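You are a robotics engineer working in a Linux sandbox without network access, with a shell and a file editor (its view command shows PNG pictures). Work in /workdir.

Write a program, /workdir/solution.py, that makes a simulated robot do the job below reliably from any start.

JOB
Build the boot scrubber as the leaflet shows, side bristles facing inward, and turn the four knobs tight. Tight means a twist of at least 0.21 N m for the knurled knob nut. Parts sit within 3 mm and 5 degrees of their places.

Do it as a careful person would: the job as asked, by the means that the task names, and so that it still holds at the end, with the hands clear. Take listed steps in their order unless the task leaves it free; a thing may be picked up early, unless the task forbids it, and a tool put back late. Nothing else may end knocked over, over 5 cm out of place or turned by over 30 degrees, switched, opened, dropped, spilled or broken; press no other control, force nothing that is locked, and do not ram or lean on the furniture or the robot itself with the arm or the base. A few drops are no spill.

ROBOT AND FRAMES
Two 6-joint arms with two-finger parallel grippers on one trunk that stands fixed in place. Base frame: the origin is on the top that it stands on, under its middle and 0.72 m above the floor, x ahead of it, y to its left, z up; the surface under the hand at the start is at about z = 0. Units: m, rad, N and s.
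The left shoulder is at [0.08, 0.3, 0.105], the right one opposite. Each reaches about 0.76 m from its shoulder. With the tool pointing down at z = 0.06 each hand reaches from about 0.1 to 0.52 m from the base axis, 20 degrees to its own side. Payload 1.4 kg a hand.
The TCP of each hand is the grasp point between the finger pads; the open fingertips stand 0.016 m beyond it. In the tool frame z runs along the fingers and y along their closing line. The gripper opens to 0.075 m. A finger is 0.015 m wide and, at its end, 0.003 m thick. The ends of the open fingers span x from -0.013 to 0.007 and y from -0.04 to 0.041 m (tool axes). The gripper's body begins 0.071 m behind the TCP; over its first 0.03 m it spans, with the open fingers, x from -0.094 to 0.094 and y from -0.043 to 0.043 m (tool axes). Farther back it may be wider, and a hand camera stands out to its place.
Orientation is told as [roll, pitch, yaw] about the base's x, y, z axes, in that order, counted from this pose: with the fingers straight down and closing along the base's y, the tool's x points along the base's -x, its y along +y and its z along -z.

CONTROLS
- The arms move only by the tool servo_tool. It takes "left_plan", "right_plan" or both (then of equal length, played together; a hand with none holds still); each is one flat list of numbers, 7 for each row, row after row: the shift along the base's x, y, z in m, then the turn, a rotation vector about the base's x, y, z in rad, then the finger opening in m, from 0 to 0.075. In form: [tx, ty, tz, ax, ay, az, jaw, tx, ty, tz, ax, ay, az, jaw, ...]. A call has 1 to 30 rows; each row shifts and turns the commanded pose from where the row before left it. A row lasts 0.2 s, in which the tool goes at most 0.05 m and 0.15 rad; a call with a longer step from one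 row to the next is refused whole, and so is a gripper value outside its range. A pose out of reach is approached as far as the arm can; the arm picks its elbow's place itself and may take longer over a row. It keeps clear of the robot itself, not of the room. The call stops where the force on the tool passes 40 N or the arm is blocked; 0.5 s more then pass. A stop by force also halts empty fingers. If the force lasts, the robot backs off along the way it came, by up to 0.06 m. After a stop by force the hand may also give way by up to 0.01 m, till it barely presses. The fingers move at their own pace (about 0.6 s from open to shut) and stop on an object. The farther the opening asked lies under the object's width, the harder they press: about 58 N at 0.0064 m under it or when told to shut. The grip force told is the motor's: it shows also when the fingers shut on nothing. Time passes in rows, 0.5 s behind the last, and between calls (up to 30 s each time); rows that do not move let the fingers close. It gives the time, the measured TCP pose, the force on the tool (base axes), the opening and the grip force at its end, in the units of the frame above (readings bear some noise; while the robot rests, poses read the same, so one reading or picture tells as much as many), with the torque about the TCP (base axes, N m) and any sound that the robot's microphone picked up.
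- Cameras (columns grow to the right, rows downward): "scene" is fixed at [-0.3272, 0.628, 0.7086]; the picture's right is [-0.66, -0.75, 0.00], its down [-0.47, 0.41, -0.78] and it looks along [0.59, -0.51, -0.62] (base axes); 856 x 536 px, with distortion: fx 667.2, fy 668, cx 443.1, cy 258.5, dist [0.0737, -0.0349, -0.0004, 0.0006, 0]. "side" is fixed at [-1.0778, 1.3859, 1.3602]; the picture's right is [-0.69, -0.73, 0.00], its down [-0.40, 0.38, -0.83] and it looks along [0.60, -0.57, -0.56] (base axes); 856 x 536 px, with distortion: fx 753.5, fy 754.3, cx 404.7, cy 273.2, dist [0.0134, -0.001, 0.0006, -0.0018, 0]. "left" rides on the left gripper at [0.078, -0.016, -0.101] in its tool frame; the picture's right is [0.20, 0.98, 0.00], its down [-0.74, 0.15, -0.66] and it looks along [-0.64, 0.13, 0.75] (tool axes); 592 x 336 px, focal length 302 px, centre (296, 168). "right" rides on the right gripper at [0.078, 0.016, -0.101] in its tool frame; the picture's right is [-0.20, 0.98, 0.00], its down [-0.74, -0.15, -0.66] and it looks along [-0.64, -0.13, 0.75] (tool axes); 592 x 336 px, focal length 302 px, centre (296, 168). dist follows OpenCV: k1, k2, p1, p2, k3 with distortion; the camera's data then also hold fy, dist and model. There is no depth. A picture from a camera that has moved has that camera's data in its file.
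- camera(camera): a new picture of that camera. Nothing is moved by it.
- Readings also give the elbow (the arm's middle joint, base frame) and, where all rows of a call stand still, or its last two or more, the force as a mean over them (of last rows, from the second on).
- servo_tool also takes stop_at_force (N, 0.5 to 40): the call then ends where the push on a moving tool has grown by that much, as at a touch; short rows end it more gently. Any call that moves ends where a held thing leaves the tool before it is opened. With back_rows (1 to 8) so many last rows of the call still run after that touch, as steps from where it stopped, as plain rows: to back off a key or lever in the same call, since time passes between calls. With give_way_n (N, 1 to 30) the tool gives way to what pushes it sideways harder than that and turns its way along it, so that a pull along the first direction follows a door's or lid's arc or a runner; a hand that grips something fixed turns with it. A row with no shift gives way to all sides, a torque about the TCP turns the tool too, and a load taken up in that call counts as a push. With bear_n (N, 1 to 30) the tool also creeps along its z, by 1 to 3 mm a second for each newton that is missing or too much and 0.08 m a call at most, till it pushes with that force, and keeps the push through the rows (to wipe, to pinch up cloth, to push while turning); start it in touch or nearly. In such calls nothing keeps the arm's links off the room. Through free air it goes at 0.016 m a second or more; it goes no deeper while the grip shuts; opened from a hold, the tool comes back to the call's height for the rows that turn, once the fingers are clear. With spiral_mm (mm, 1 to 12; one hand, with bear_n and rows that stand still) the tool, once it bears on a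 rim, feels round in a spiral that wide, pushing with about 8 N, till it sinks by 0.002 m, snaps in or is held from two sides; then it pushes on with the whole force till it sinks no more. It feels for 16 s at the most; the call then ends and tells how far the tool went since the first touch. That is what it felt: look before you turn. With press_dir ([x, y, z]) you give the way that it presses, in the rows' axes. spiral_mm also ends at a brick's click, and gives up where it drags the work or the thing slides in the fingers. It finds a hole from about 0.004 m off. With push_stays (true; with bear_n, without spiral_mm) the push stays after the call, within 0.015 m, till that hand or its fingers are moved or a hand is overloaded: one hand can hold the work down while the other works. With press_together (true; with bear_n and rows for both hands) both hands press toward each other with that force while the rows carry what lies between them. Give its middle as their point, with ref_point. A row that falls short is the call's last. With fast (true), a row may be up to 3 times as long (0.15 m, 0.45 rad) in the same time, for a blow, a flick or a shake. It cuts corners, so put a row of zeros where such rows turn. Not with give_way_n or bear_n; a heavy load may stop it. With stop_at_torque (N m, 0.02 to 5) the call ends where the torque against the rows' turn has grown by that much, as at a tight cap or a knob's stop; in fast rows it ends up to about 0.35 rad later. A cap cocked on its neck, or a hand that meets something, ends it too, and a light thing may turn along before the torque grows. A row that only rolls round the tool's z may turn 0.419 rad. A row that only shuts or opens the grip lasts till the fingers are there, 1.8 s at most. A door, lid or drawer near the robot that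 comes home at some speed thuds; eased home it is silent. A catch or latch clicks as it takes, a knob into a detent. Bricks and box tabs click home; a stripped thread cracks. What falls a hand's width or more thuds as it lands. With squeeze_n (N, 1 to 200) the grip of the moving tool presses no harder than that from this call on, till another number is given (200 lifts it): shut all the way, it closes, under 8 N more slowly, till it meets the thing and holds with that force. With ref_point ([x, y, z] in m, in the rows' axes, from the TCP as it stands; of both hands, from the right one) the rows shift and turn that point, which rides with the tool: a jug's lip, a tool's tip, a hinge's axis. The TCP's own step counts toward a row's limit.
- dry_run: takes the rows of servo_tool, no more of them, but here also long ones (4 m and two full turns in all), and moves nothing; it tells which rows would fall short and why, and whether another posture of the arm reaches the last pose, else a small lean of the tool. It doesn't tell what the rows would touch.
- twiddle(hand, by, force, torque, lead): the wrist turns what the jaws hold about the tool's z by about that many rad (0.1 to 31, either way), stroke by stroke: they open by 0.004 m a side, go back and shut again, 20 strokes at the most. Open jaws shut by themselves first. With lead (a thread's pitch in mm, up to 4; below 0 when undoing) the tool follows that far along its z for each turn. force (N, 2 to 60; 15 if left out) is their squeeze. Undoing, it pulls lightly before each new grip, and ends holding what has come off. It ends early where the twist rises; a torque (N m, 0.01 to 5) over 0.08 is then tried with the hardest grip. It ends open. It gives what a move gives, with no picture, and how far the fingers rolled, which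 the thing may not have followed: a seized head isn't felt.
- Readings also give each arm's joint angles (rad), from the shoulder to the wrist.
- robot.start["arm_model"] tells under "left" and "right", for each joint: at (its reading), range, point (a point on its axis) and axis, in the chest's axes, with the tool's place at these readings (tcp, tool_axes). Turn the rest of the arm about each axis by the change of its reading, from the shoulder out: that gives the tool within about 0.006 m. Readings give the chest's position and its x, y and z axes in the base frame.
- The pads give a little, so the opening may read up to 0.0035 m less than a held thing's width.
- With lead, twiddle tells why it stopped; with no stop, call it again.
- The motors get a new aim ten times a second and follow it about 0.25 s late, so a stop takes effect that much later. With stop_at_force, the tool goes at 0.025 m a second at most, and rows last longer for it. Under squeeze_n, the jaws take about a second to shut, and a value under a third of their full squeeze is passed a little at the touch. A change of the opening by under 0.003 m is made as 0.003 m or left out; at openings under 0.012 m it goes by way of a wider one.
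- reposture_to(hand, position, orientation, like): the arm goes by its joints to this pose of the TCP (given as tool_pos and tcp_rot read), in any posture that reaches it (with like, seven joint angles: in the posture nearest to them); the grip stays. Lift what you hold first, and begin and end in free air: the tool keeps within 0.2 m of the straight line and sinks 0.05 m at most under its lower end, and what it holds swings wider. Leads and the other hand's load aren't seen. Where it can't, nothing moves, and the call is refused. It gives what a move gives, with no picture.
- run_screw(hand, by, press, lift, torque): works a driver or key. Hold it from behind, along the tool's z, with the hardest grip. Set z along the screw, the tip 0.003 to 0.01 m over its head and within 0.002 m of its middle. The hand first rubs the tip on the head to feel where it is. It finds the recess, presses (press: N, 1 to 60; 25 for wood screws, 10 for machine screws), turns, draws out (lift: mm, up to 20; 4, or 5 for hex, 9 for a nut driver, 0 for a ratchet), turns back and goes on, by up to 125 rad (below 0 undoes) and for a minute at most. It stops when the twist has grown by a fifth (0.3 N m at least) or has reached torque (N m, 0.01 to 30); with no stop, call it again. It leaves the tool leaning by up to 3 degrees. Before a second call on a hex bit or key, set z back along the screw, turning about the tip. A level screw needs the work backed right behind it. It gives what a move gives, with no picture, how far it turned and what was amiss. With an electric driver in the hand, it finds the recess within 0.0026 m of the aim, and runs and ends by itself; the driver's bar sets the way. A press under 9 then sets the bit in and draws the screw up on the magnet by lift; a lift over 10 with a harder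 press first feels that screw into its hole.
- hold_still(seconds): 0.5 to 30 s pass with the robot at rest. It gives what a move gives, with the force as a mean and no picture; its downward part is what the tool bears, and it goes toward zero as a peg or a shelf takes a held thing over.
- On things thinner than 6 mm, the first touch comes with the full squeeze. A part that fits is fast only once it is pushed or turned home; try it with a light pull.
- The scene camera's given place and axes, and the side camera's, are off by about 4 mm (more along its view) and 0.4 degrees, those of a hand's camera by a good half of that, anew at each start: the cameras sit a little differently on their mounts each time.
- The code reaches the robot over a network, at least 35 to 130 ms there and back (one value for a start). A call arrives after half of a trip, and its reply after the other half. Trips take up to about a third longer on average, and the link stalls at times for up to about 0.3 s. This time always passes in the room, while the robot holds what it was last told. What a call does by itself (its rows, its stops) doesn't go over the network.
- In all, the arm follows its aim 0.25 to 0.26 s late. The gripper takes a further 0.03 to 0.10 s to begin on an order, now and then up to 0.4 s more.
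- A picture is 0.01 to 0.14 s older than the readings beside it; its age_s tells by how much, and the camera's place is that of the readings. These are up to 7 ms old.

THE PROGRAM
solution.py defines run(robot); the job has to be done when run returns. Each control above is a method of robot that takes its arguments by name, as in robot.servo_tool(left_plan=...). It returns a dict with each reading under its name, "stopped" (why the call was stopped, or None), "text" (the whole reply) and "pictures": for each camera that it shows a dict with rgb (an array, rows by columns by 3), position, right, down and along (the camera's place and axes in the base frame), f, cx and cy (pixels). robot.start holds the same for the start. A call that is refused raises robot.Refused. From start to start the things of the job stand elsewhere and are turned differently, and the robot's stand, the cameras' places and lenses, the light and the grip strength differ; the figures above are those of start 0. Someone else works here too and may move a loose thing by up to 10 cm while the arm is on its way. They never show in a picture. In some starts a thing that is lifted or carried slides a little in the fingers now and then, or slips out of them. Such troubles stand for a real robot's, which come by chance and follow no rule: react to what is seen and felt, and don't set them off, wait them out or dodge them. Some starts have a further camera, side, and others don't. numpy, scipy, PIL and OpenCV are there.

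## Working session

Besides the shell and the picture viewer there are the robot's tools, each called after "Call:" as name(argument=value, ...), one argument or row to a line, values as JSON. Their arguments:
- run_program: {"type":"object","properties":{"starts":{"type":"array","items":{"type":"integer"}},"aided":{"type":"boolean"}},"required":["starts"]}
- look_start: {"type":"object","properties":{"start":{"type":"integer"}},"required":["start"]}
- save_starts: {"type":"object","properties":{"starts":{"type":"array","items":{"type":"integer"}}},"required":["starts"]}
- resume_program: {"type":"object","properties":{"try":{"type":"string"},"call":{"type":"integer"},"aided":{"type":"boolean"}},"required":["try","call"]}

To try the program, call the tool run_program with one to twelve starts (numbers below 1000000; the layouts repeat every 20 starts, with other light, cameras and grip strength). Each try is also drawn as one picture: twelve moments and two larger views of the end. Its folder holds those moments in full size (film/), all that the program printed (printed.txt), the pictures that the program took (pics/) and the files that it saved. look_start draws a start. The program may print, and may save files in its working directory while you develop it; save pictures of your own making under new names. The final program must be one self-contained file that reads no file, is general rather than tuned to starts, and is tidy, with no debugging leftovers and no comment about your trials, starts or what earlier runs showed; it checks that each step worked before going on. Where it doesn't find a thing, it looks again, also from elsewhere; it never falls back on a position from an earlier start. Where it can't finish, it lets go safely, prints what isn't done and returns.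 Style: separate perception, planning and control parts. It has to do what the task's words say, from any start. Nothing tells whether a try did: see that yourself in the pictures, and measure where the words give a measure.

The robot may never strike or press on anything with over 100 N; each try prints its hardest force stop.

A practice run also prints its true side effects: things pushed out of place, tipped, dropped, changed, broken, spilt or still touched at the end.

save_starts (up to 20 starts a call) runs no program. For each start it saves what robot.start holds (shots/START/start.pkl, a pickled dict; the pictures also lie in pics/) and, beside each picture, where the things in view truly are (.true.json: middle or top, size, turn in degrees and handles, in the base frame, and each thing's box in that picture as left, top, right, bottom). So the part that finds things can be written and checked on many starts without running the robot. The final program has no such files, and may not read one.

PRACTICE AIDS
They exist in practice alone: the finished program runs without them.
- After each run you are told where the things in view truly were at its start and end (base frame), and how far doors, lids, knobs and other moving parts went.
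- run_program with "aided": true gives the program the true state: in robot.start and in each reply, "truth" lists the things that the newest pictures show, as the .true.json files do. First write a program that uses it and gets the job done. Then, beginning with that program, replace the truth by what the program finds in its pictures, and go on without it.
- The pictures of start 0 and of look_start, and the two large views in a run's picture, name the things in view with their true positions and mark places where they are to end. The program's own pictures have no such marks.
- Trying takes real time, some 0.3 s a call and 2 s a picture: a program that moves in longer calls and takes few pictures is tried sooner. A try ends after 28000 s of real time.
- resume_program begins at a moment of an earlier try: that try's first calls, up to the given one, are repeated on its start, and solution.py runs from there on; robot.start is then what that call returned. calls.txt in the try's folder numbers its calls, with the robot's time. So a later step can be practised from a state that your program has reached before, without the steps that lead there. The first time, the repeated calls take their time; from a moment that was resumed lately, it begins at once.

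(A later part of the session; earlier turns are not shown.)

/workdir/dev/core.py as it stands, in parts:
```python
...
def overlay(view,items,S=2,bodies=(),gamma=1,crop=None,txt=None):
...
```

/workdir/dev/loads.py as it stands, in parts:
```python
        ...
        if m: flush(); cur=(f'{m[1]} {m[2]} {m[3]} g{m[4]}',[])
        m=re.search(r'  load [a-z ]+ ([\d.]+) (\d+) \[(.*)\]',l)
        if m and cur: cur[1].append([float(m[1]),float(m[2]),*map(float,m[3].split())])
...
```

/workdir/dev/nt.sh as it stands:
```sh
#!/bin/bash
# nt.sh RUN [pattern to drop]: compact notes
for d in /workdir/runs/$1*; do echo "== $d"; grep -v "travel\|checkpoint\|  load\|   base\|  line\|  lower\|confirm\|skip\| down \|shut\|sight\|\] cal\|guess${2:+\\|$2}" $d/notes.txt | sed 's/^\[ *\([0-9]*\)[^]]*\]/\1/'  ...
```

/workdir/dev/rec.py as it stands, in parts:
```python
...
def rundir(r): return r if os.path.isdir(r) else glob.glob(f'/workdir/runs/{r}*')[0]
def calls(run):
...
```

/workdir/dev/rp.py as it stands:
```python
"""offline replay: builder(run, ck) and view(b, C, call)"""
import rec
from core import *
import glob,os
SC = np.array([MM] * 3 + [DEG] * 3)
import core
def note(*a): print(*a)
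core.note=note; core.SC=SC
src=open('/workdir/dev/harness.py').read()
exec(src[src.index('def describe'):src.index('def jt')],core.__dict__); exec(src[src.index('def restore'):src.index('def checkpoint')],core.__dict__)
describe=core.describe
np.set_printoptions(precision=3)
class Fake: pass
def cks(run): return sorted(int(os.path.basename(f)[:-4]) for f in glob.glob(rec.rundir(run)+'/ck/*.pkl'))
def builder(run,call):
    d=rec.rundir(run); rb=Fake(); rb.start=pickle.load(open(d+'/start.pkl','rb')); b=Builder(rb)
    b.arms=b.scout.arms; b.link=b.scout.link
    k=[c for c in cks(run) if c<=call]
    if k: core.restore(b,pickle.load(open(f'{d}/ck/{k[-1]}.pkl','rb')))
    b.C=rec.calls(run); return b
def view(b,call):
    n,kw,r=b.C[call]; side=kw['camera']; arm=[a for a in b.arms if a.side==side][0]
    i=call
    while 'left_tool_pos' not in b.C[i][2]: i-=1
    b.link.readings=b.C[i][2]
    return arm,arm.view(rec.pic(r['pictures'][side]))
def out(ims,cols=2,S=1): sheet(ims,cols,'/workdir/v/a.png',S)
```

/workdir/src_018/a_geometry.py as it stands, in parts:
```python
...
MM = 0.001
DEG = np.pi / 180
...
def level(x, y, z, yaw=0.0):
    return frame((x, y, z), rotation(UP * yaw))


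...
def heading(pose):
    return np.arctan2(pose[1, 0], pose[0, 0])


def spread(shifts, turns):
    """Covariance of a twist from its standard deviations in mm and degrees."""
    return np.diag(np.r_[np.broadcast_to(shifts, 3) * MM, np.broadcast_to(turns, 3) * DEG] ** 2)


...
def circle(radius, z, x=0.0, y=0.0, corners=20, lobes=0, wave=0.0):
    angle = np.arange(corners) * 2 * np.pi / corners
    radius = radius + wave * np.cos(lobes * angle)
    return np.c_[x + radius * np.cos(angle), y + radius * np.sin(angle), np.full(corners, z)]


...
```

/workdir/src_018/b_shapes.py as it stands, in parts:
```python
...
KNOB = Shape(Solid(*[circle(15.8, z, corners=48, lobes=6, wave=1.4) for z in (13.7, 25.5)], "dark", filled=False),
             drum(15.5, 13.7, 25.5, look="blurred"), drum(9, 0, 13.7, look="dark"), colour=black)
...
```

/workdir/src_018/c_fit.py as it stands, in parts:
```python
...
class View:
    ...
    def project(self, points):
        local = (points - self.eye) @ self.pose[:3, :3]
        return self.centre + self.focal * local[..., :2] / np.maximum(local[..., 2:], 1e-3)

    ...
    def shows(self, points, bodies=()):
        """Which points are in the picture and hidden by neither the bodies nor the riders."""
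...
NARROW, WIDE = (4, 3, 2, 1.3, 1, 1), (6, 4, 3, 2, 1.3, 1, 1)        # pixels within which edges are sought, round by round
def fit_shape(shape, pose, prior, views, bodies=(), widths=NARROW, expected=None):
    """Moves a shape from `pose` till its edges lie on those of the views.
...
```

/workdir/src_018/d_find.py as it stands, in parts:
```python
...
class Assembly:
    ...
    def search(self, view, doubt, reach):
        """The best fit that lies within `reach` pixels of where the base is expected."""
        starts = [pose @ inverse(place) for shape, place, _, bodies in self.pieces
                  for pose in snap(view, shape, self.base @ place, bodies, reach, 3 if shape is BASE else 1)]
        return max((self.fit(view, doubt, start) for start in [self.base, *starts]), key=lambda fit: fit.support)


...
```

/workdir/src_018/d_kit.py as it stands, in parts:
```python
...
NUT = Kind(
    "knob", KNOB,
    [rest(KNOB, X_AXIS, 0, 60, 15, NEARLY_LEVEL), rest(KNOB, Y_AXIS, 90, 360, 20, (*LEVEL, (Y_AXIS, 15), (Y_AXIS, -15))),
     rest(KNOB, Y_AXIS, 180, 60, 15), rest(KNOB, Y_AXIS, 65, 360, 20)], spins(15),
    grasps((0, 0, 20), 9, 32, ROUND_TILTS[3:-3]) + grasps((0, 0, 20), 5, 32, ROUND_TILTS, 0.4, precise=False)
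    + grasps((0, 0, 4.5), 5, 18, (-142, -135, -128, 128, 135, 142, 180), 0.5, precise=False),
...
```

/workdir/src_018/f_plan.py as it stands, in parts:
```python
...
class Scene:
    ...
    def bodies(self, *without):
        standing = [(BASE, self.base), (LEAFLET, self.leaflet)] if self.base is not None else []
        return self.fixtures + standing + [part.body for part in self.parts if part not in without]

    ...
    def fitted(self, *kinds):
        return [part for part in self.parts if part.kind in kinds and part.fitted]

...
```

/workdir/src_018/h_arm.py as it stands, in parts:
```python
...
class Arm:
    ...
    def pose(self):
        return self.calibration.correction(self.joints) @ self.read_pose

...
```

View /workdir/runs/018_start30/film.png

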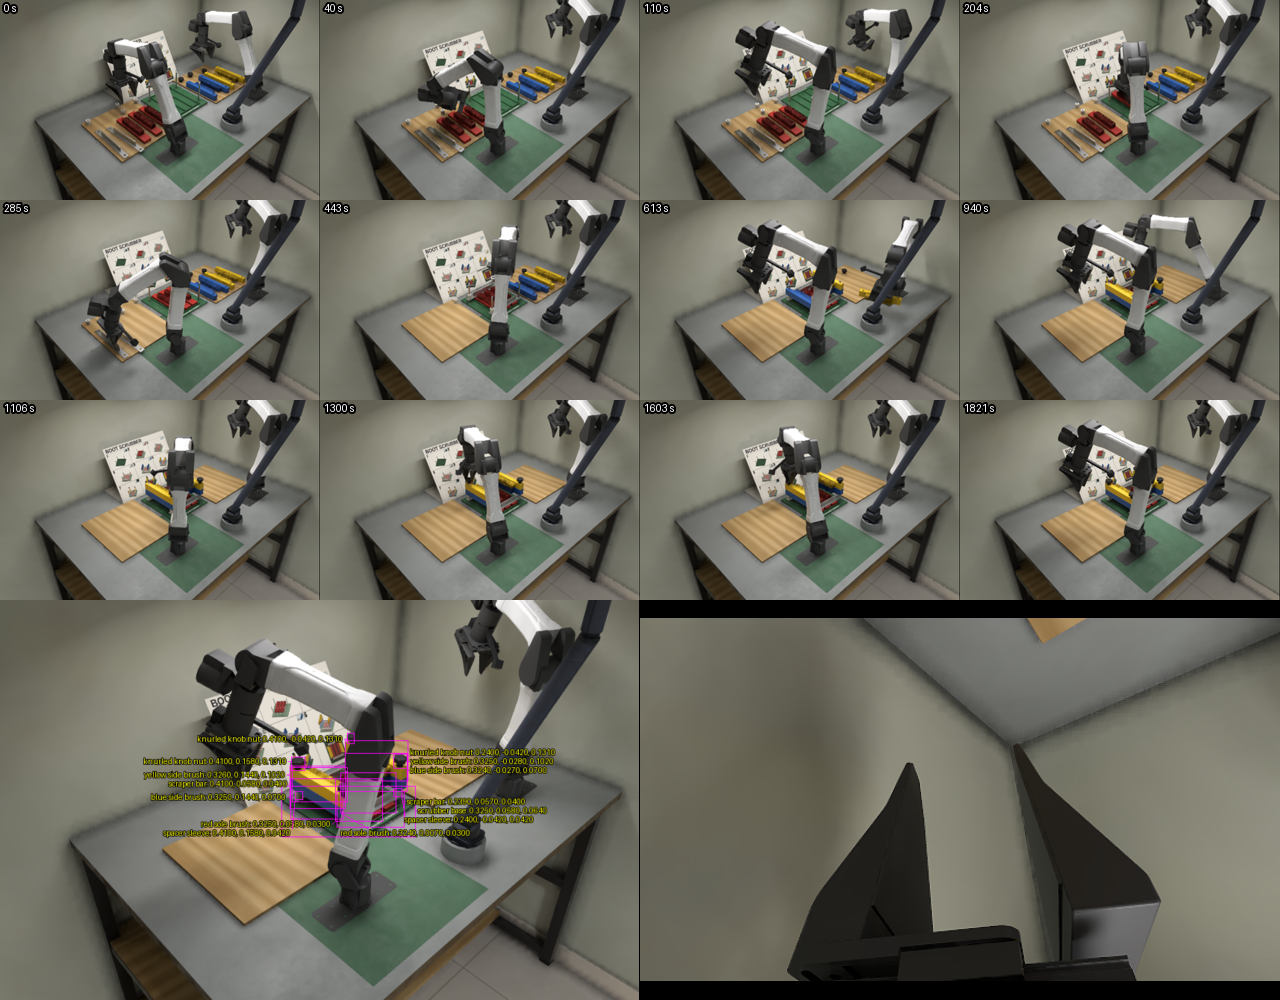

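```bash
cd /workdir && for s in 20 22 23 25 30 36; do echo "== $s"; python - <<EOF
import re
L=open('runs/018_start$s/notes.txt').read().split('\n')
cur=None;lean=[];turns=[]
for l in L:
    t=l[l.find(']')+2:]
    if t.startswith('stroke'): cur=re.sub(r'\s+',' ',t[7:]); turns=[]; lean=[]
    if t.startswith('  lean'): lean.append(float(t.split()[1]))
    if t.startswith('turn'):
        m=re.search(r'(-?\d+) twist (\S+)',t); turns.append(m.group(1)+('*' if 'stopped' in t else '')+(f'(n{len(lean)} mean {sum(lean[1:])/max(len(lean)-1,1):.2f})' if lean else '')); lean=[]
    if t.startswith('TIGHTENED'): print(cur[:34], t[10:], ' '.join(turns))
EOF
done
```

```text
== 20
right [230.8 -43.9 119.1] 4 -188 2 365 True 240 125*(n4 mean 0.39)
left [401.3 155.7 119.1] 5 -315 13 478 True 134 134 133 72*(n20 mean 0.31) 4*(n3 mean 0.35)
right [400.8 -44.3 119.1] 6 -255 1 330 True 135 135 59*(n20 mean 0.29) 2*(n2 mean 0.53)
left [231.3 156.1 119.1] 4 -278 24 322 True 239 83*(n3 mean 0.37)
right [230.8 -43.9 117.8] 4 -188 2 0 True 0*(n2 mean 0.44)
left [401.3 155.7 117.5] 5 -315 13 2 True 2*(n3 mean 0.39)
right [400.8 -44.3 118. ] 6 -255 1 2 True 2*(n3 mean 0.48)
== 22
left [238.1 156.9 119.1] 4 -285 22 549 True 225 224 100*(n14 mean 0.30)
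right [407.2 -43.9 119.1] 6 -255 1 336 True 135 135 66*(n16 mean 0.30)
right [237.2 -43.1 119.1] 4 -188 2 281 True 238 32*(n20 mean 0.30) 12*(n7 mean 0.34)
left [408.1 156.1 119.1] 6 -307 15 237 True 150 87*(n13 mean 0.32)
left [238.1 156.9 117.2] 4 -285 22 3 True 3*(n3 mean 0.41)
right [407.2 -43.9 118. ] 6 -255 1 12 True 12*(n8 mean 0.36)
right [237.2 -43.1 118.1] 4 -188 2 21 True 21*(n15 mean 0.33)
left [408.1 156.1 118.3] 6 -307 15 3 True 3*(n3 mean 0.40)
left [238.1 156.9 117.2] 4 -285 22 10 True 10*(n9 mean 0.35)
right [407.2 -43.9 117.9] 6 -255 1 12 True 12*(n8 mean 0.30)
== 23
right [240.4 -41.2 119.1] 5 -210 1 438 True 187 187 64*(n15 mean 0.33)
left [410.1 159. 119.1] 6 -307 150 313 True 150 148 15*(n12 mean 0.36)
left [240.1 158.8 119.1] 4 -278 24 465 True 239 226*(n2 mean 0.55)
right [410.4 -41. 119.1] 6 -262 12 232 True 128 104*(n10 mean 0.28)
right [240.4 -41.2 117.6] 5 -210 1 5 True 5*(n4 mean 0.38)
left [410.1 159. 118. ] 6 -307 150 4 True 4*(n5 mean 0.44)
left [240.1 158.8 117.5] 4 -278 24 4 True 4*(n4 mean 0.41)
== 25
left [233. 160.1 119.1] 4 -278 247 423 True 247 176*(n12 mean 0.36)
right [404.2 -38.8 119.1] 6 -262 1 365 True 121 120 104*(n20 mean 0.31) 20*(n15 mean 0.35)
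left [403. 161.2 119.1] 5 -300 165 307 True 164 143*(n3 mean 0.41)
right [234.2 -39.9 119.1] 5 -217 1 319 True 179 140*(n2 mean 0.49)
left [233. 160.1 117.6] 4 -278 247 0 True 0*(n2 mean 0.47)
right [404.2 -38.8 117.8] 6 -262 1 2 True 2*(n2 mean 0.52)
left [403. 161.2 118. ] 5 -300 165 10 True 10*(n8 mean 0.37)
== 30
left [231.6 158. 119.1] 4 -278 240 503 True 240 238 25*(n16 mean 0.31)
left [401.6 159. 119.1] 5 -300 165 319 True 165 154*(n9 mean 0.36)
right [232.9 -42. 119.1] 5 -217 18 274 True 179 95*(n4 mean 0.32)
right [402.9 -40.9 119.1] 6 -262 1 300 True 119 119 62*(n12 mean 0.28)
left [231.6 158. 117.4] 4 -278 240 1 True 1*(n2 mean 0.44)
left [401.6 159. 118. ] 5 -300 165 5 True 5*(n3 mean 0.41)
right [232.9 -42. 118.2] 5 -217 18 27 True 27*(n12 mean 0.31)
right [402.9 -40.9 118.1] 6 -262 1 18 True 18*(n12 mean 0.31)
left [231.6 158. 117.4] 4 -278 240 12 True 12*(n9 mean 0.34)
left [401.6 159. 118. ] 5 -300 165 2 True 2*(n2 mean 0.45)
== 36
right [457.5 -44.8 119.1] 7 -270 1 381 True 120 120 120 21*(n12 mean 0.29)
right [287.5 -44.2 119.1] 5 -232 1 557 True 165 164 163 60*(n20 mean 0.33) 5*(n5 mean 0.40)
left [288.2 155.8 119.1] 4 -270 24 317 True 239 78*(n2 mean 0.44)
left [458.2 155.2 119.1] 6 -315 12 97 True 92*(n20 mean 0.29) 5*(n4 mean 0.33)
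right [457.5 -44.8 117.8] 7 -270 1 3 True 3*(n3 mean 0.43)
right [287.5 -44.2 117.2] 5 -232 1 0 True 0*(n2 mean 0.58)
left [288.2 155.8 118. ] 4 -270 24 2 True 2*(n2 mean 0.44)
```

```bash
cd /workdir && cat src/b_shapes.py | sed -n 1,80p; cat > dev/t30.py <<'EOF'
from rp import *
import re
for s in sys.argv[1:]:
    run='018_start'+s; L=open(rec.rundir(run)+'/notes.txt').read().split('\n'); last={}
    start=max(i for i,l in enumerate(L) if 'PICK' in l)
    b=None
    for l in L[start:]:
        t=l[l.find(']')+2:]
        if t.startswith('stroke'): pos=np.array(re.search(r'\[(.*)\]',t).group(1).split(),float)*MM; key=(pos[0]>0.33+0.05*(s=='36'),pos[1]>0.05); side=t.split()[1]
        if t.startswith('knob '):
            n=int(l[1:5]); b=b or builder(run,n); arm,v=view(b,n); z=float(t.split()[4])*MM
            knob=min(b.scene.fitted(NUT),key=lambda p:np.linalg.norm(p.pose[:2,3]-pos[:2]))
            fits=[fit_shape(KNOB,level(*pos[:2],z,ph*DEG),spread(2,(.5,.5,15)),[v],b.scene.bodies(knob),WIDE) for ph in range(0,60,10)]
            f=max(fits,key=lambda f:f.support); ph=heading(f.pose)/DEG%60
            if key in last: p0,tot=last[key]; print(s,side,key,'tool turned',tot,'knob lag behind tool',round((ph-(p0-tot)+30)%60-30,1),round(f.support,2),'z',round(f.pose[2,3]/MM,1),z/MM)
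            last[key]=[ph,0]
        if t.startswith('turn') and key in last: last[key][1]+=int(re.search(r'(-?\d+) twist',t).group(1))
EOF
cd dev; python t30.py 22 30
```

```text
# =============================================================================
# Colours and shapes of the kit, the hand and the room (mm)
# =============================================================================

def tint(hue, leeway, saturation):
    """A function that tells for each pixel of an HSV image how well it has this colour."""
    def likeness(image):
        miss = np.abs((image[..., 0] - hue + 180) % 360 - 180)
        return np.clip(2 - miss / leeway, 0, 1) * np.clip(3 * image[..., 1] / saturation - 2, 0, 1)
    return likeness


def grey(image):
    return np.clip(2 - image[..., 1] / 0.17, 0, 1)


def black(image):
    brightness = image[..., 2]
    return grey(image) * np.clip(3.2 - 3.2 * brightness / np.median(brightness[brightness > 1]), 0, 1)


GREEN, RED, BLUE, YELLOW = tint(135, 30, 0.35), tint(0, 13, 0.35), tint(219, 20, 0.35), tint(55, 10, 0.42)

STUDS = [(x, y) for x in (85, -85) for y in (-100, 100)]
STUD_TOP = 128.4
PLATE_TOP = 12
RIB_TOP = 18
PITCH = 1.25 * MM
KNOB_LEAD_IN = 3.2 * MM     # how far a knob is down its stud once it has taken the thread

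BASE = Shape(
    block(-129.6, 129.6, -124.4, 124.4, 0, 10.8, spacing=5),
    *[Solid(rectangle(-101, 101, y - 4.7, y + 4.7, PLATE_TOP), rectangle(-101, 101, y - 2.1, y + 2.1, RIB_TOP), "relief", 5)
      for y in (-75, -25, 25, 75)],
    *[Solid(rectangle(*sorted((s * 105.3, s * 112.4)), -81, 81, PLATE_TOP),
            rectangle(*sorted((s * 107.9, s * 112.9)), -81, 81, 19.5), "relief", 5) for s in (-1, 1)],
    *[drum(3.8, PLATE_TOP, STUD_TOP, x, y, corners=16) for x, y in STUDS], colour=GREEN)
SOLE_BRUSH = Shape(block(-104.8, 104.8, -19.7, 19.7, 0, 14.8), block(-70, 70, -16, 16, 14.8, 40, look="blurred"),
                   colour=RED, vivid=True)
SCRAPER_BAR = Shape(block(-114, 114, -11.9, 11.9, 0, 3.4), block(-71.6, 71.6, -1.5, 1.5, 3.4, 28),
                    drum(5, 0, 3.4, -100, look="opening"), drum(5, 0, 3.4, 100, look="opening"), colour=grey)
SLEEVE = Shape(drum(10.1, 0, 24.1, corners=24), drum(4.5, 0, 24.1, look="bore"), colour=grey)
BLUE_BRUSH, YELLOW_BRUSH = (
    Shape(block(-103, 103, -12, 12, 0, 32), block(-65, 65, 12, 40, 4, 28, look="blurred"),
          drum(4.9, 0, 32, -85, look="bore"), drum(4.9, 0, 32, 85, look="bore"), colour=colour, vivid=True)
    for colour in (BLUE, YELLOW))
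KNOB = Shape(Solid(*[circle(15.8, z, corners=48, lobes=6, wave=1.4) for z in (13.7, 25.5)], "dark", filled=False),
             drum(15.5, 13.7, 25.5, look="blurred"), drum(9, 0, 13.7, look="dark"), colour=black)

OPEN = 0.075
FINGERTIP = 0.016
TOOL_DOWN = np.diag([-1.0, 1.0, -1.0])
FINGERS = [Shape(Solid(rectangle(-72, 7, *sorted((0, s * 25)), -70), rectangle(-7, 7, *sorted((0, s * 3)), 16)),
                 Solid(rectangle(-94, 7, *sorted((0, s * 25)), -72), rectangle(-70, 6, *sorted((0, s * 22)), -52)))
           for s in (-1, 1)]
PALM = Shape(block(-94, 9, -42, 42, -98, -69), drum(30, -200, -98, x=-44), block(-14, 80, -22, 22, -130, -112))
CAMERA = Shape(block(-17, 17, -17, 17, -32, 1))
WRIST = Shape(drum(88, -200, -131, x=-44, spacing=10))

LEAFLET = Shape(Solid(rectangle(156, 330, -195, 210, 0), rectangle(245, 330, -195, 210, 310), spacing=10))
MAST = Shape(drum(52, 0, 45, spacing=10), drum(45, 45, 105, spacing=10),
             Solid(circle(28, 100), circle(28, 600, x=-180), spacing=10))
ARM_FOOT = Shape(drum(45, 0, 350, spacing=10), block(-38, 38, -102, 102, 0, 4, spacing=10))
BENCH = np.array([[-0.14, -0.545], [0.68, 0.655]])
WALLS = Shape(block(675, 750, -750, 750, 0, 900, spacing=200), block(-300, 750, -750, -545, 0, 900, spacing=200))
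BOARD_TOP = 9 * MM


def fingers(tool, opening):
    return [(shape, tool @ shift(y=s * opening / 2)) for s, shape in zip((-1, 1), FINGERS)]


def overlaps(shape, pose, bodies):
    """Whether a good part of a shape lies inside any of the (shape, pose) pairs."""
    points = carry(pose, shape.skin[::5])
    return any((other.distance(carry(inverse(place), points)) < 2 * MM).mean() > 0.15 for other, place in bodies)


22 left (np.True_, np.True_) tool turned 600 knob lag behind tool 2.9 0.76 z 123.4 123.1
22 left (np.True_, np.True_) tool turned 600 knob lag behind tool 0.9 0.77 z 121.1 121.0
22 left (np.True_, np.True_) tool turned 558 knob lag behind tool 1.3 0.77 z 118.9 119.1
22 left (np.False_, np.True_) tool turned 549 knob lag behind tool 4.3 0.97 z 116.9 117.2
22 right (np.True_, np.False_) tool turned 336 knob lag behind tool 16.8 0.71 z 117.6 118.0
22 right (np.False_, np.False_) tool turned 282 knob lag behind tool 6.3 0.94 z 117.9 118.1
22 left (np.True_, np.True_) tool turned 237 knob lag behind tool -1.1 0.76 z 117.9 118.3
22 left (np.False_, np.True_) tool turned 3 knob lag behind tool 3.1 0.97 z 116.9 117.2
22 right (np.True_, np.False_) tool turned 12 knob lag behind tool 5.4 0.65 z 117.8 117.9
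30 left (np.True_, np.True_) tool turned 656 knob lag behind tool -2.6 0.8 z 123.1 122.9
30 left (np.True_, np.True_) tool turned 658 knob lag behind tool -1.6 0.78 z 120.7 120.6
30 left (np.True_, np.True_) tool turned 440 knob lag behind tool -2.3 0.86 z 119.0 119.1
30 left (np.False_, np.True_) tool turned 503 knob lag behind tool 0.7 0.98 z 117.0 117.4
30 left (np.True_, np.True_) tool turned 319 knob lag behind tool 3.6 0.82 z 117.8 118.0
30 right (np.False_, np.False_) tool turned 274 knob lag behind tool 2.4 0.85 z 118.2 118.2
30 right (np.True_, np.False_) tool turned 300 knob lag behind tool 1.0 0.7 z 117.7 118.1
30 left (np.False_, np.True_) tool turned 1 knob lag behind tool 0.9 0.95 z 116.9 117.4
30 left (np.True_, np.True_) tool turned 5 knob lag behind tool 4.6 0.81 z 118.0 118.0
```

```bash
cd /workdir/dev && cat > t31.py <<'EOF'
import rec,re,numpy as np
np.set_printoptions(precision=2,suppress=True,linewidth=200)
for s in (20,22,23,25,30,36):
    run=f'018_start{s}'; L=open(rec.rundir(run)+'/notes.txt').read().split('\n'); C=rec.calls(run)
    free={'left':[],'right':[]}
    for l in L:
        t=l[l.find(']')+2:]
        if t.startswith('stroke'): side=t.split()[1]
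        if t.startswith('turn') and 'None' in t: free[side].append(float(re.search(r'twist (\S+)',t).group(1)))
    print(s,{k:(round(np.mean(v),2),round(np.std(v),2)) for k,v in free.items()})
    if s in (22,):
        row=[]
        for l in L:
            t=l[l.find(']')+2:]
            if t.startswith('stroke'): side=t.split()[1]
            if t.startswith('  lean'):
                r=C[int(l[1:5])][2]; row.append(f"{t.split()[1]}/{r[side+'_opening']*1000:.1f}/{r[side+'_finger_force']:.0f}/{float(re.search(r'yaw (\S+)',t).group(1)):.0f}")
            if t.startswith('turn') and row: print('  ',side,' '.join(row)); row=[]
EOF
python t31.py
```

```text
20 {'left': (np.float64(0.07), np.float64(0.03)), 'right': (np.float64(0.06), np.float64(0.05))}
22 {'left': (np.float64(0.05), np.float64(0.04)), 'right': (np.float64(0.07), np.float64(0.07))}
   left 0.03/31.2/25/175 0.22/31.0/28/174 0.29/31.0/28/172 0.23/31.0/28/170 0.25/31.0/28/169 0.24/31.0/28/167 0.31/31.0/28/165 0.28/31.0/28/163 0.26/31.0/28/162 0.29/31.0/28/160 0.4/31.0/29/158 0.3/31.0/27/157 0.35/31.0/28/156 0.47/31.0/27/155
   right -0.01/31.7/26/-117 0.25/31.7/26/-119 0.25/31.7/26/-121 0.31/31.7/26/-123 0.3/31.7/26/-124 0.4/31.7/26/-125 0.38/31.7/26/-126 0.26/31.7/26/-128 0.29/31.7/28/-130 0.21/31.4/28/-131 0.29/31.4/26/-133 0.2/31.2/26/-135 0.25/31.2/28/-137 0.32/31.2/27/-139 0.33/31.0/27/-140 0.51/31.0/27/-141
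   right -0.03/31.7/26/-8 0.39/31.7/26/-10 0.22/31.7/26/-11 0.26/31.7/26/-13 0.27/31.7/26/-15 0.26/31.7/26/-16 0.35/31.7/26/-18 0.26/31.7/26/-19 0.24/31.7/26/-21 0.29/31.7/26/-23 0.24/31.7/26/-25 0.27/31.7/27/-27 0.25/31.7/26/-28 0.3/31.7/27/-30 0.31/31.7/27/-32 0.29/31.7/27/-33 0.39/31.7/26/-35 0.33/31.7/27/-36 0.36/31.7/26/-37 0.38/31.7/26/-38
   right -0.03/31.9/27/-11 0.25/31.9/27/-12 0.4/31.7/27/-14 0.29/31.7/27/-15 0.41/31.7/28/-17 0.28/31.7/27/-17 0.44/31.7/27/-19
   left 0.0/31.4/27/163 0.28/31.4/27/161 0.25/31.4/27/160 0.25/31.4/26/158 0.26/31.4/27/157 0.27/31.4/27/155 0.23/31.4/27/153 0.37/31.4/27/151 0.34/31.4/27/150 0.33/31.4/27/149 0.36/31.4/26/147 0.36/31.4/26/146 0.52/31.4/27/146
   left -0.13/31.4/26/-106 0.38/31.4/26/-107 0.44/31.4/26/-108
   right -0.01/31.2/27/-78 0.32/31.2/27/-80 0.36/31.2/27/-81 0.42/31.2/27/-82 0.36/31.2/28/-82 0.18/31.2/27/-84 0.42/31.2/27/-86 0.44/31.2/27/-87
   right -0.09/31.2/26/-9 0.26/31.2/26/-10 0.4/31.2/26/-12 0.3/31.2/26/-13 0.3/31.2/26/-15 0.39/31.2/26/-16 0.29/31.2/26/-17 0.28/31.2/26/-18 0.29/31.2/25/-20 0.29/31.2/26/-22 0.32/31.2/26/-23 0.33/31.2/26/-25 0.32/31.2/26/-26 0.37/31.2/26/-27 0.43/31.2/26/-29
   left 0.01/31.7/26/-128 0.37/31.7/27/-129 0.43/31.7/26/-130
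   left -0.04/31.4/27/-105 0.32/31.4/26/-106 0.34/31.4/26/-108 0.3/31.2/28/-110 0.26/31.2/26/-111 0.42/31.2/26/-113 0.37/31.0/26/-113 0.33/31.0/25/-114 0.44/30.7/28/-115
   right -0.11/31.7/26/-76 0.33/31.7/26/-78 0.21/31.4/28/-79 0.23/31.4/26/-81 0.16/31.2/26/-83 0.4/31.2/28/-85 0.31/31.2/27/-86 0.48/31.2/28/-87
23 {'left': (np.float64(0.07), np.float64(0.05)), 'right': (np.float64(0.05), np.float64(0.03))}
25 {'left': (np.float64(0.05), np.float64(0.02)), 'right': (np.float64(0.05), np.float64(0.05))}
30 {'left': (np.float64(0.07), np.float64(0.05)), 'right': (np.float64(0.07), np.float64(0.05))}
36 {'left': (np.float64(0.07), np.float64(0.05)), 'right': (np.float64(0.08), np.float64(0.03))}
```

```bash
cd /workdir && cat src/g_transfer.py; W=150 bash dev/nt.sh 018_start32 "TEXT\|peck\|VERIFY" | tail -22;  W=150 bash dev/nt.sh 018_start35 "TEXT\|peck\|VERIFY" | grep -i "bar\|SETB"
```

```text
# =============================================================================
# Planning: how a part gets from where it lies to its seat
# =============================================================================

TAKE_GAP, RELEASE_GAP = 6 * MM, 4 * MM      # between each open finger and the part
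STAGE_SPOTS = [(0.12, y) for y in (-0.15, -0.08, 0, 0.08, 0.15)] + [(x, y) for x in (0.045, 0.075) for y in (-0.125, 0.125)]
SLACK = 1.7 * MM                            # how far off a hand may be that holds a part on its seat
KNOB_OPENING = 0.044
FIRST_TURN = 90 * DEG                       # that a knob must get before it is let go


@dataclass
class Stop:
    """A hand at a part: the part's pose in the labelling that goes with the grasp, and the tool's."""
    cost: float
    pose: np.ndarray = None
    tool: np.ndarray = None
    seat: np.ndarray = None
    topples: bool = False


class Transfer:
    """Finds the cheapest chain of grasps that brings a part to a seat, by way of the bare bench if need be."""

    SET_DOWN_COST = 3.0
    DROPS = np.array([0, 10, 20, 30]) * MM      # that a part may slide down its studs by itself
    WOBBLES = (0, 12 * DEG, -12 * DEG)          # off the part's own axes, which the closing fingers put right

    def __init__(self, kind, scene, terrain):
        self.kind, self.scene, self.terrain = kind, scene, terrain
        self.seats = np.array(scene.open_seats(kind))
        self.stages, self.remaining, self.puts = [], None, {}

    def seating(self, reach, grasp):
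        """The best way to fit the part when it is held so."""
        kind, best = self.kind, Stop(np.inf)
        if not grasp.precise:
            return best

        def strain(poses):
            return reach.strain(poses @ grasp.pose, grasp.width + 2 * RELEASE_GAP, self.terrain, slack=SLACK)

        poses = (self.seats[:, None] @ kind.symmetries).reshape(-1, 4, 4)
        above = kind.entry - self.seats[0, 2, 3]
        drops = [above] if kind is NUT else self.DROPS if len(kind.holes) else [0]
        path = [shift(z=above + (0.012 if len(kind.holes) else 0.05)) @ poses]
        if kind is NUT:
            path += [shift(z=above) @ poses @ turn(UP, -FIRST_TURN * share) for share in (0.5, 1)]
        costs = np.max([strain(stage) for stage in path], 0)
        costs += 1.2 * np.exp(-reach.sights(shift(z=above) @ poses @ grasp.pose, self.scene.marks).mean(1) / 0.05)
        able = np.flatnonzero(np.isfinite(costs))
        for drop in drops if len(able) else ():
            raised = shift(z=drop) @ poses[able]
            totals = costs[able] + strain(raised) + 35 * (drop - drops[0])
            index = totals.argmin()
            if totals[index] < best.cost:
                seat = self.seats[able[index] // len(kind.symmetries)]
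                best = Stop(totals[index], raised[index], raised[index] @ grasp.pose, seat)
        return best

    def takings(self, reach, grasp, poses, terrain, floor, wobbles=(0,)):
        """The costs (poses, ways) of taking a part at each pose, and for each way its labelling and tool pose.

        The poses must differ only in place and heading.
        """
        labels = np.tile(self.kind.symmetries, (len(wobbles), 1, 1))
        extra = 5 * np.abs(np.repeat(wobbles, len(self.kind.symmetries)))
        holds = np.concatenate([self.kind.symmetries @ grasp.pose @ turn_about(10 * MM * UP, X_AXIS * wobble)
                                for wobble in wobbles])
        _, closing, along, _ = (poses[0, 2] @ holds).T
        fair = (along < -0.6) & (np.abs(closing) < 0.5)
        if not fair.any():
            return np.full((len(poses), 1), np.inf), None, None
        labels, holds, extra = labels[fair], holds[fair], extra[fair]
        tools = (poses[:, None] @ holds).reshape(-1, 4, 4)
        opening = grasp.width + 2 * TAKE_GAP
        costs = reach.strain(tools, opening, terrain, floor) + 2 * np.abs(tools[:, 2, 1])
        costs[reach.calibration.solve(drawn_back(tools, 0.045))[1] < 0.04] = np.inf
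        return costs.reshape(len(poses), -1) + extra, labels, holds

    def taking(self, reach, grasp, part, terrain):
        """The best way to take a part with a grasp."""
        floor = max(lowest(part.pose[None], part.kind.shape.corners)[0] + 1 * MM,
                    BOARD_TOP - 1 * MM if part.middle[0] > STAGE_EDGE else 0)
        costs, labels, holds = self.takings(reach, grasp, part.pose[None], terrain, floor, self.WOBBLES)
        best = costs.argmin()
        if np.isinf(costs[0, best]):
            return Stop(np.inf)
        return Stop(costs[0, best] + grasp.cost, part.pose @ labels[best], part.pose @ holds[best])

    def lay_out_stages(self):
        """For each way to lie, on the bench and on the boards: the poses that have room."""
        shape = self.kind.shape
        for way, (spots, floor) in itertools.product(self.kind.rests, ((STAGE_SPOTS, 0), (self.scene.vacant, BOARD_TOP))):
            if way.leans and len(spots):
                yaws = [0] if self.kind.phases and way is self.kind.rests[0] else np.arange(0, 360, 22.5) * DEG
                poses = np.array([level(x, y, floor, yaw) @ way.pose for x, y in spots for yaw in yaws])
                bare = (carry_all(poses, shape.corners)[:, 0].max(1) < STAGE_EDGE) | (floor > 0)
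                poses = poses[bare & (self.terrain.room(poses, shape.skin) > 15 * MM)]
                if len(poses):
                    self.stages.append((way, poses, floor))

    def puttings(self, reach, grasp):
        """The ways to set the part down when it is held so: its poses and leans, the stages they lead to, their costs."""
        if (reach, grasp) not in self.puts:
            shape, first, found = self.kind.shape, 0, [(np.zeros((0, 4, 4)), [], np.zeros(0, int), [])]
            for way, poses, floor in self.stages:
                for axis, degrees in way.leans:
                    leans = self.kind.symmetries @ turn_about(shape.middle, axis * degrees * DEG)
                    _, closing, along, _ = (poses[0, 2] @ leans @ grasp.pose).T
                    for lean in leans[(along < -0.6) & ((np.abs(closing) < 0.13) | (abs(degrees) > 30))]:
                        leaning = poses @ lean
                        leaning[:, 2, 3] += floor - lowest(leaning, shape.corners)
                        tools = leaning @ grasp.pose
                        costs = reach.strain(tools, grasp.width + 2 * RELEASE_GAP, self.terrain, floor + 1 * MM)
                        costs += abs(degrees) / 15 + 10 * np.maximum(0.11 - tools[:, 0, 3], 0)
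                        costs[reach.calibration.solve(drawn_back(tools, 0.045))[1] < 0.04] = np.inf
                        found.append((leaning, [abs(degrees)] * len(poses), first + np.arange(len(poses)), costs + self.SET_DOWN_COST))
                first += len(poses)
            self.puts[reach, grasp] = [np.concatenate(column) for column in zip(*found)]
        return self.puts[reach, grasp]

    def putting(self, reach, grasp):
        """The best way to set the part down, with all that is still to do then counted in."""
        poses, leans, stages, costs = self.puttings(reach, grasp)
        if not len(poses):
            return Stop(np.inf)
        totals = costs + self.remaining[stages]
        best = totals.argmin()
        return Stop(totals[best], poses[best], poses[best] @ grasp.pose, topples=leans[best] > 12)

    def rate_stages(self, seatings):
        """Works out what it costs to get the part from each stage to its seat, given the costs of seating it."""
        self.lay_out_stages()
        takes = {hold: np.concatenate([[], *[self.takings(*hold, poses, self.terrain, floor + 1 * MM)[0].min(1)
                                             for _, poses, floor in self.stages]]) + hold[1].cost for hold in seatings}
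        onward = seatings
        for _ in range(4):
            self.remaining = np.min([takes[hold] + onward[hold] for hold in takes], 0)
            onward = {hold: min(cost, self.putting(*hold).cost) for hold, cost in seatings.items()}
        return onward

    def choose(self, reaches, parts, setbacks):
        """The part to take next, with the reach, the grasp and the stop to take it by; None if there is no way.

        `setbacks` counts those that each part, and each pair of reach and grasp, have led to.
        """
        seatings = {hold: self.seating(*hold).cost for hold in itertools.product(reaches, self.kind.grasps)}
        picks = [(part, *hold, self.taking(*hold, part, terrain))
                 for part, terrain in zip(parts, map(self.scene.terrain, parts)) for hold in seatings]

        def best(onward):
            costs = [stop.cost + onward[reach, grasp] + 0.5 * (setbacks[part] + setbacks[reach, grasp])
                     for part, reach, grasp, stop in picks]
            return picks[np.argmin(costs)], min(costs)

        pick, self.cost = best(seatings)
        if self.cost > self.SET_DOWN_COST + 0.5:
            pick, self.cost = best(self.rate_stages(seatings))
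        return pick if np.isfinite(self.cost) else None

    def destination(self, reach, grasp):
        """Where to bring the part now that it is held so."""
        stop = self.seating(reach, grasp)
        return stop if self.remaining is None else min(stop, self.putting(reach, grasp), key=lambda stop: stop.cost)

    def nearest_stage(self, reach, grasp):
        """The easiest way to be rid of the part that leaves it where it can be taken again."""
        self.rate_stages({(reach, other): 0.0 for other in self.kind.grasps})
        return self.putting(reach, grasp)


@dataclass
class Stroke:
    """A clockwise turn of a knob by a hand that goes round with it."""
    reach: Reach
    grasp: Grasp
    first: float        # the knob's heading at the start
    angle: float


def longest_stroke(reaches, seat, terrain):
    """The best way to turn the knob above a seat."""
    step, best, merit = 7.5 * DEG, None, 0.0
    yaws = -np.arange(48) * step
    for reach, grasp in itertools.product(reaches, [grasp for grasp in NUT.grasps if grasp.precise]):
        tools = np.array([level(*seat[:3, 3], yaw) for yaw in yaws]) @ grasp.pose
        able = np.max([reach.strain(shift(z=z) @ tools, KNOB_OPENING, terrain, slack=SLACK) for z in (0, 0.014)], 0) < 1.2
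        for first in np.flatnonzero(able & ~np.roll(able, 1)):
            angle = min(np.argmin(np.roll(able, -first)) - 1, 40) * step
            if angle / (1 + 1.5 * grasp.cost) > merit:
                best, merit = Stroke(reach, grasp, yaws[first], angle), angle / (1 + 1.5 * grasp.cost)
    return best


87 find sleeve 0.31 0.63 sleeve [456. 244.4 21.3] yaw -0 tilt 1
87 find scraper bar 0.28 0.48 scraper bar [300.3 -75.9 18.6] yaw 180 tilt 33
87 find knob 0.25 0.77 knob [ 404. -347.4 22.8] yaw 25 tilt 3
87 PICK left red sole brush [275.8 231.2 29.7] yaw -0 tilt 0 grasp 2 cost 0.2 0.2
95 TO True [321.3 107.7 10. ] 0.1
107 PICK left red sole brush [276.1 367.7 30.7] yaw -0 tilt 0 grasp 2 cost 0.5 0.2
115 TO True [321.4 57.7 10. ] 0.3
122 rise left 20.000000000000004
129 PICK left red sole brush [276.2 300.4 30.5] yaw 0 tilt 5 grasp 2 cost 0.7 0.2
137 TO True [321.5 7.7 10. ] 0.5
145 rise left 20.000000000000004
152 PICK left scraper bar [276.8 433.5 21.2] yaw -0 tilt 0 grasp 10 cost 0.9 0.2
160 TO True [236.4 57.5 36. ] 0.6
172 rise left 4.0000000000000036
175 SETBACK no way was found to take a scraper bar to its seat
192 find scraper bar 0.28 0.48 scraper bar [328.8 -83.5 22.4] yaw -0 tilt 25
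192 SETBACK no way was found to take a scraper bar to its seat
209 find scraper bar 0.26 0.56 scraper bar [263.2 -83.1 7.3] yaw 180 tilt 113
209 SETBACK no way was found to take a scraper bar to its seat
226 find scraper bar 0.26 0.59 scraper bar [468.8 145.5 6.5] yaw -92 tilt 119
226 FAILURE no way was found to take a scraper bar to its seat
227 END
74 find scraper bar 0.47 0.7 scraper bar [272. 432.3 22.7] yaw 1 tilt 1
74 find scraper bar 0.33 0.58 scraper bar [319.7 -80.1 15.7] yaw 1 tilt 112
125 SETBACK not where it was seen: red sole brush
161 PICK left scraper bar [272. 432.3 22.7] yaw 1 tilt 0 grasp 4 cost 1.2 0.1
189 PICK right scraper bar [319.7 -80.1 15.7] yaw 1 tilt 112 grasp 21 cost 16.2 5.4
191 SETBACK not where it was seen: scraper bar
206 find scraper bar 0.23 0.61 scraper bar [350. -78.4 23.2] yaw 0 tilt 91
206 SETBACK no way was found to take a scraper bar to its seat
223 find scraper bar 0.23 0.4 scraper bar [477.2 52.7 13.2] yaw 90 tilt 3
223 SETBACK no way was found to take a scraper bar to its seat
238 find scraper bar 0.23 0.54 scraper bar [ 272.4 -109.1 5. ] yaw 1 tilt 99
238 SETBACK no way was found to take a scraper bar to its seat
288 find scraper bar 0.31 0.5 scraper bar [456.4 49.3 30.6] yaw -90 tilt 121
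288 FAILURE no way was found to take a scraper bar to its seat
```

```bash
cd /workdir && grep -n "bar" runs/018_start32/notes.txt | grep "find\|skip" | cut -c1-130 | head -30; cat > dev/t32.py <<'EOF'
from rp import *
def seen(run,pt,lo,hi):
    b=builder(run,hi); res=[]
    for i in range(lo,hi):
        n,kw,r=b.C[i]
        if n=='camera' and kw['camera']!='scene':
            arm,v=view(b,i)
            if v.shows(np.array([pt]))[0]: res.append((i,v))
    return b,res
if __name__=='__main__':
    ims=[]
    for run,pt,lo,hi in (('018_start32',(0.246,0.525,0.021),40,226),('018_start35',(0.217,0.548,0.007),40,288)):
        b,res=seen(run,pt,lo,hi); print(run,[i for i,_ in res])
        for i,v in res[:4]:
            im=overlay(v,[],1,txt=f'{run} {i}'); p=v.project(np.array(pt)); cv2.circle(im,tuple(p.astype(int)),3,(0,0,255),-1); ims.append(im)
    out(ims,2)
EOF
cd dev; python t32.py
```

```text
79:[  87  184.2   74] find scraper bar 0.43 0.7 scraper bar [276.8 433.5  21.2] yaw -0 tilt 1
88:[  87  184.2   74] find scraper bar 0.28 0.48 scraper bar [300.3 -75.9  18.6] yaw 180 tilt 33
89:[  87  184.2   74] skip scraper bar 0.27 0.57 scraper bar [241.3 526.9  20. ] yaw 175 tilt 22
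92:[  87  184.2   74] skip scraper bar 0.19 0.43 scraper bar [242.1 516.8  33.2] yaw -4 tilt 26
93:[  87  184.2   74] skip scraper bar 0.19 0.34 scraper bar [273.3 -83.9  22.7] yaw -0 tilt 24
95:[  87  184.2   74] skip scraper bar 0.17 0.33 scraper bar [258.7 -90.3  10.9] yaw -0 tilt 4
96:[  87  184.2   74] skip scraper bar 0.14 0.32 scraper bar [276.  451.5   2.2] yaw 180 tilt 113
97:[  87  184.2   74] skip scraper bar 0.14 0.31 scraper bar [275.3 416.1   4.1] yaw -0 tilt 116
214:[ 192  365.8  114] find scraper bar 0.28 0.48 scraper bar [328.8 -83.5  22.4] yaw -0 tilt 25
215:[ 192  365.8  114] skip scraper bar 0.25 0.57 scraper bar [338.6 -78.7   6.9] yaw 0 tilt 105
216:[ 192  365.8  114] skip scraper bar 0.24 0.37 scraper bar [229.   52.5  26.7] yaw -90 tilt 29
217:[ 192  365.8  114] skip scraper bar 0.22 0.41 scraper bar [339.1 -76.4  15.2] yaw 180 tilt 28
218:[ 192  365.8  114] skip scraper bar 0.2 0.39 scraper bar [459.3  65.1  24.2] yaw -90 tilt 18
231:[ 209  411.4  129] find scraper bar 0.26 0.56 scraper bar [263.2 -83.1   7.3] yaw 180 tilt 113
232:[ 209  411.4  129] skip scraper bar 0.23 0.43 scraper bar [336.5 -84.7  22.1] yaw -0 tilt 19
233:[ 209  411.4  129] skip scraper bar 0.2 0.38 scraper bar [206.5  62.7  27.1] yaw -91 tilt 24
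234:[ 209  411.4  129] skip scraper bar 0.19 0.36 scraper bar [460.   54.2  24.5] yaw -90 tilt 9
235:[ 209  411.4  129] skip scraper bar 0.17 0.35 scraper bar [ 111.5 -307.9   11.5] yaw 92 tilt 124
236:[ 209  411.4  129] skip scraper bar 0.16 0.38 scraper bar [468.5 -41.8  11. ] yaw -86 tilt 105
237:[ 209  411.4  129] skip scraper bar 0.16 0.38 scraper bar [464.9 208.1  13.8] yaw -87 tilt 119
250:[ 226  446.2  146] find scraper bar 0.26 0.59 scraper bar [468.8 145.5   6.5] yaw -92 tilt 119
251:[ 226  446.2  146] skip scraper bar 0.23 0.54 scraper bar [471.3 -17.1   4.2] yaw -90 tilt 112
252:[ 226  446.2  146] skip scraper bar 0.22 0.54 scraper bar [466.7 -21.9   8.6] yaw -91 tilt 102
253:[ 226  446.2  146] skip scraper bar 0.22 0.47 scraper bar [336.7 -79.2   5.2] yaw -1 tilt 101
254:[ 226  446.2  146] skip scraper bar 0.17 0.36 scraper bar [274.3 -75.   16. ] yaw 180 tilt 33
255:[ 226  446.2  146] skip scraper bar 0.15 0.32 scraper bar [452.7  37.3  28. ] yaw -90 tilt 19
256:[ 226  446.2  146] skip scraper bar 0.14 0.36 scraper bar [354.5 192.1  24.2] yaw -180 tilt 104
018_start32 [75, 79, 85, 107, 109, 111, 115, 154, 156, 160]
018_start35 [62, 66, 72, 99, 105, 137, 163, 165, 169, 282]
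```

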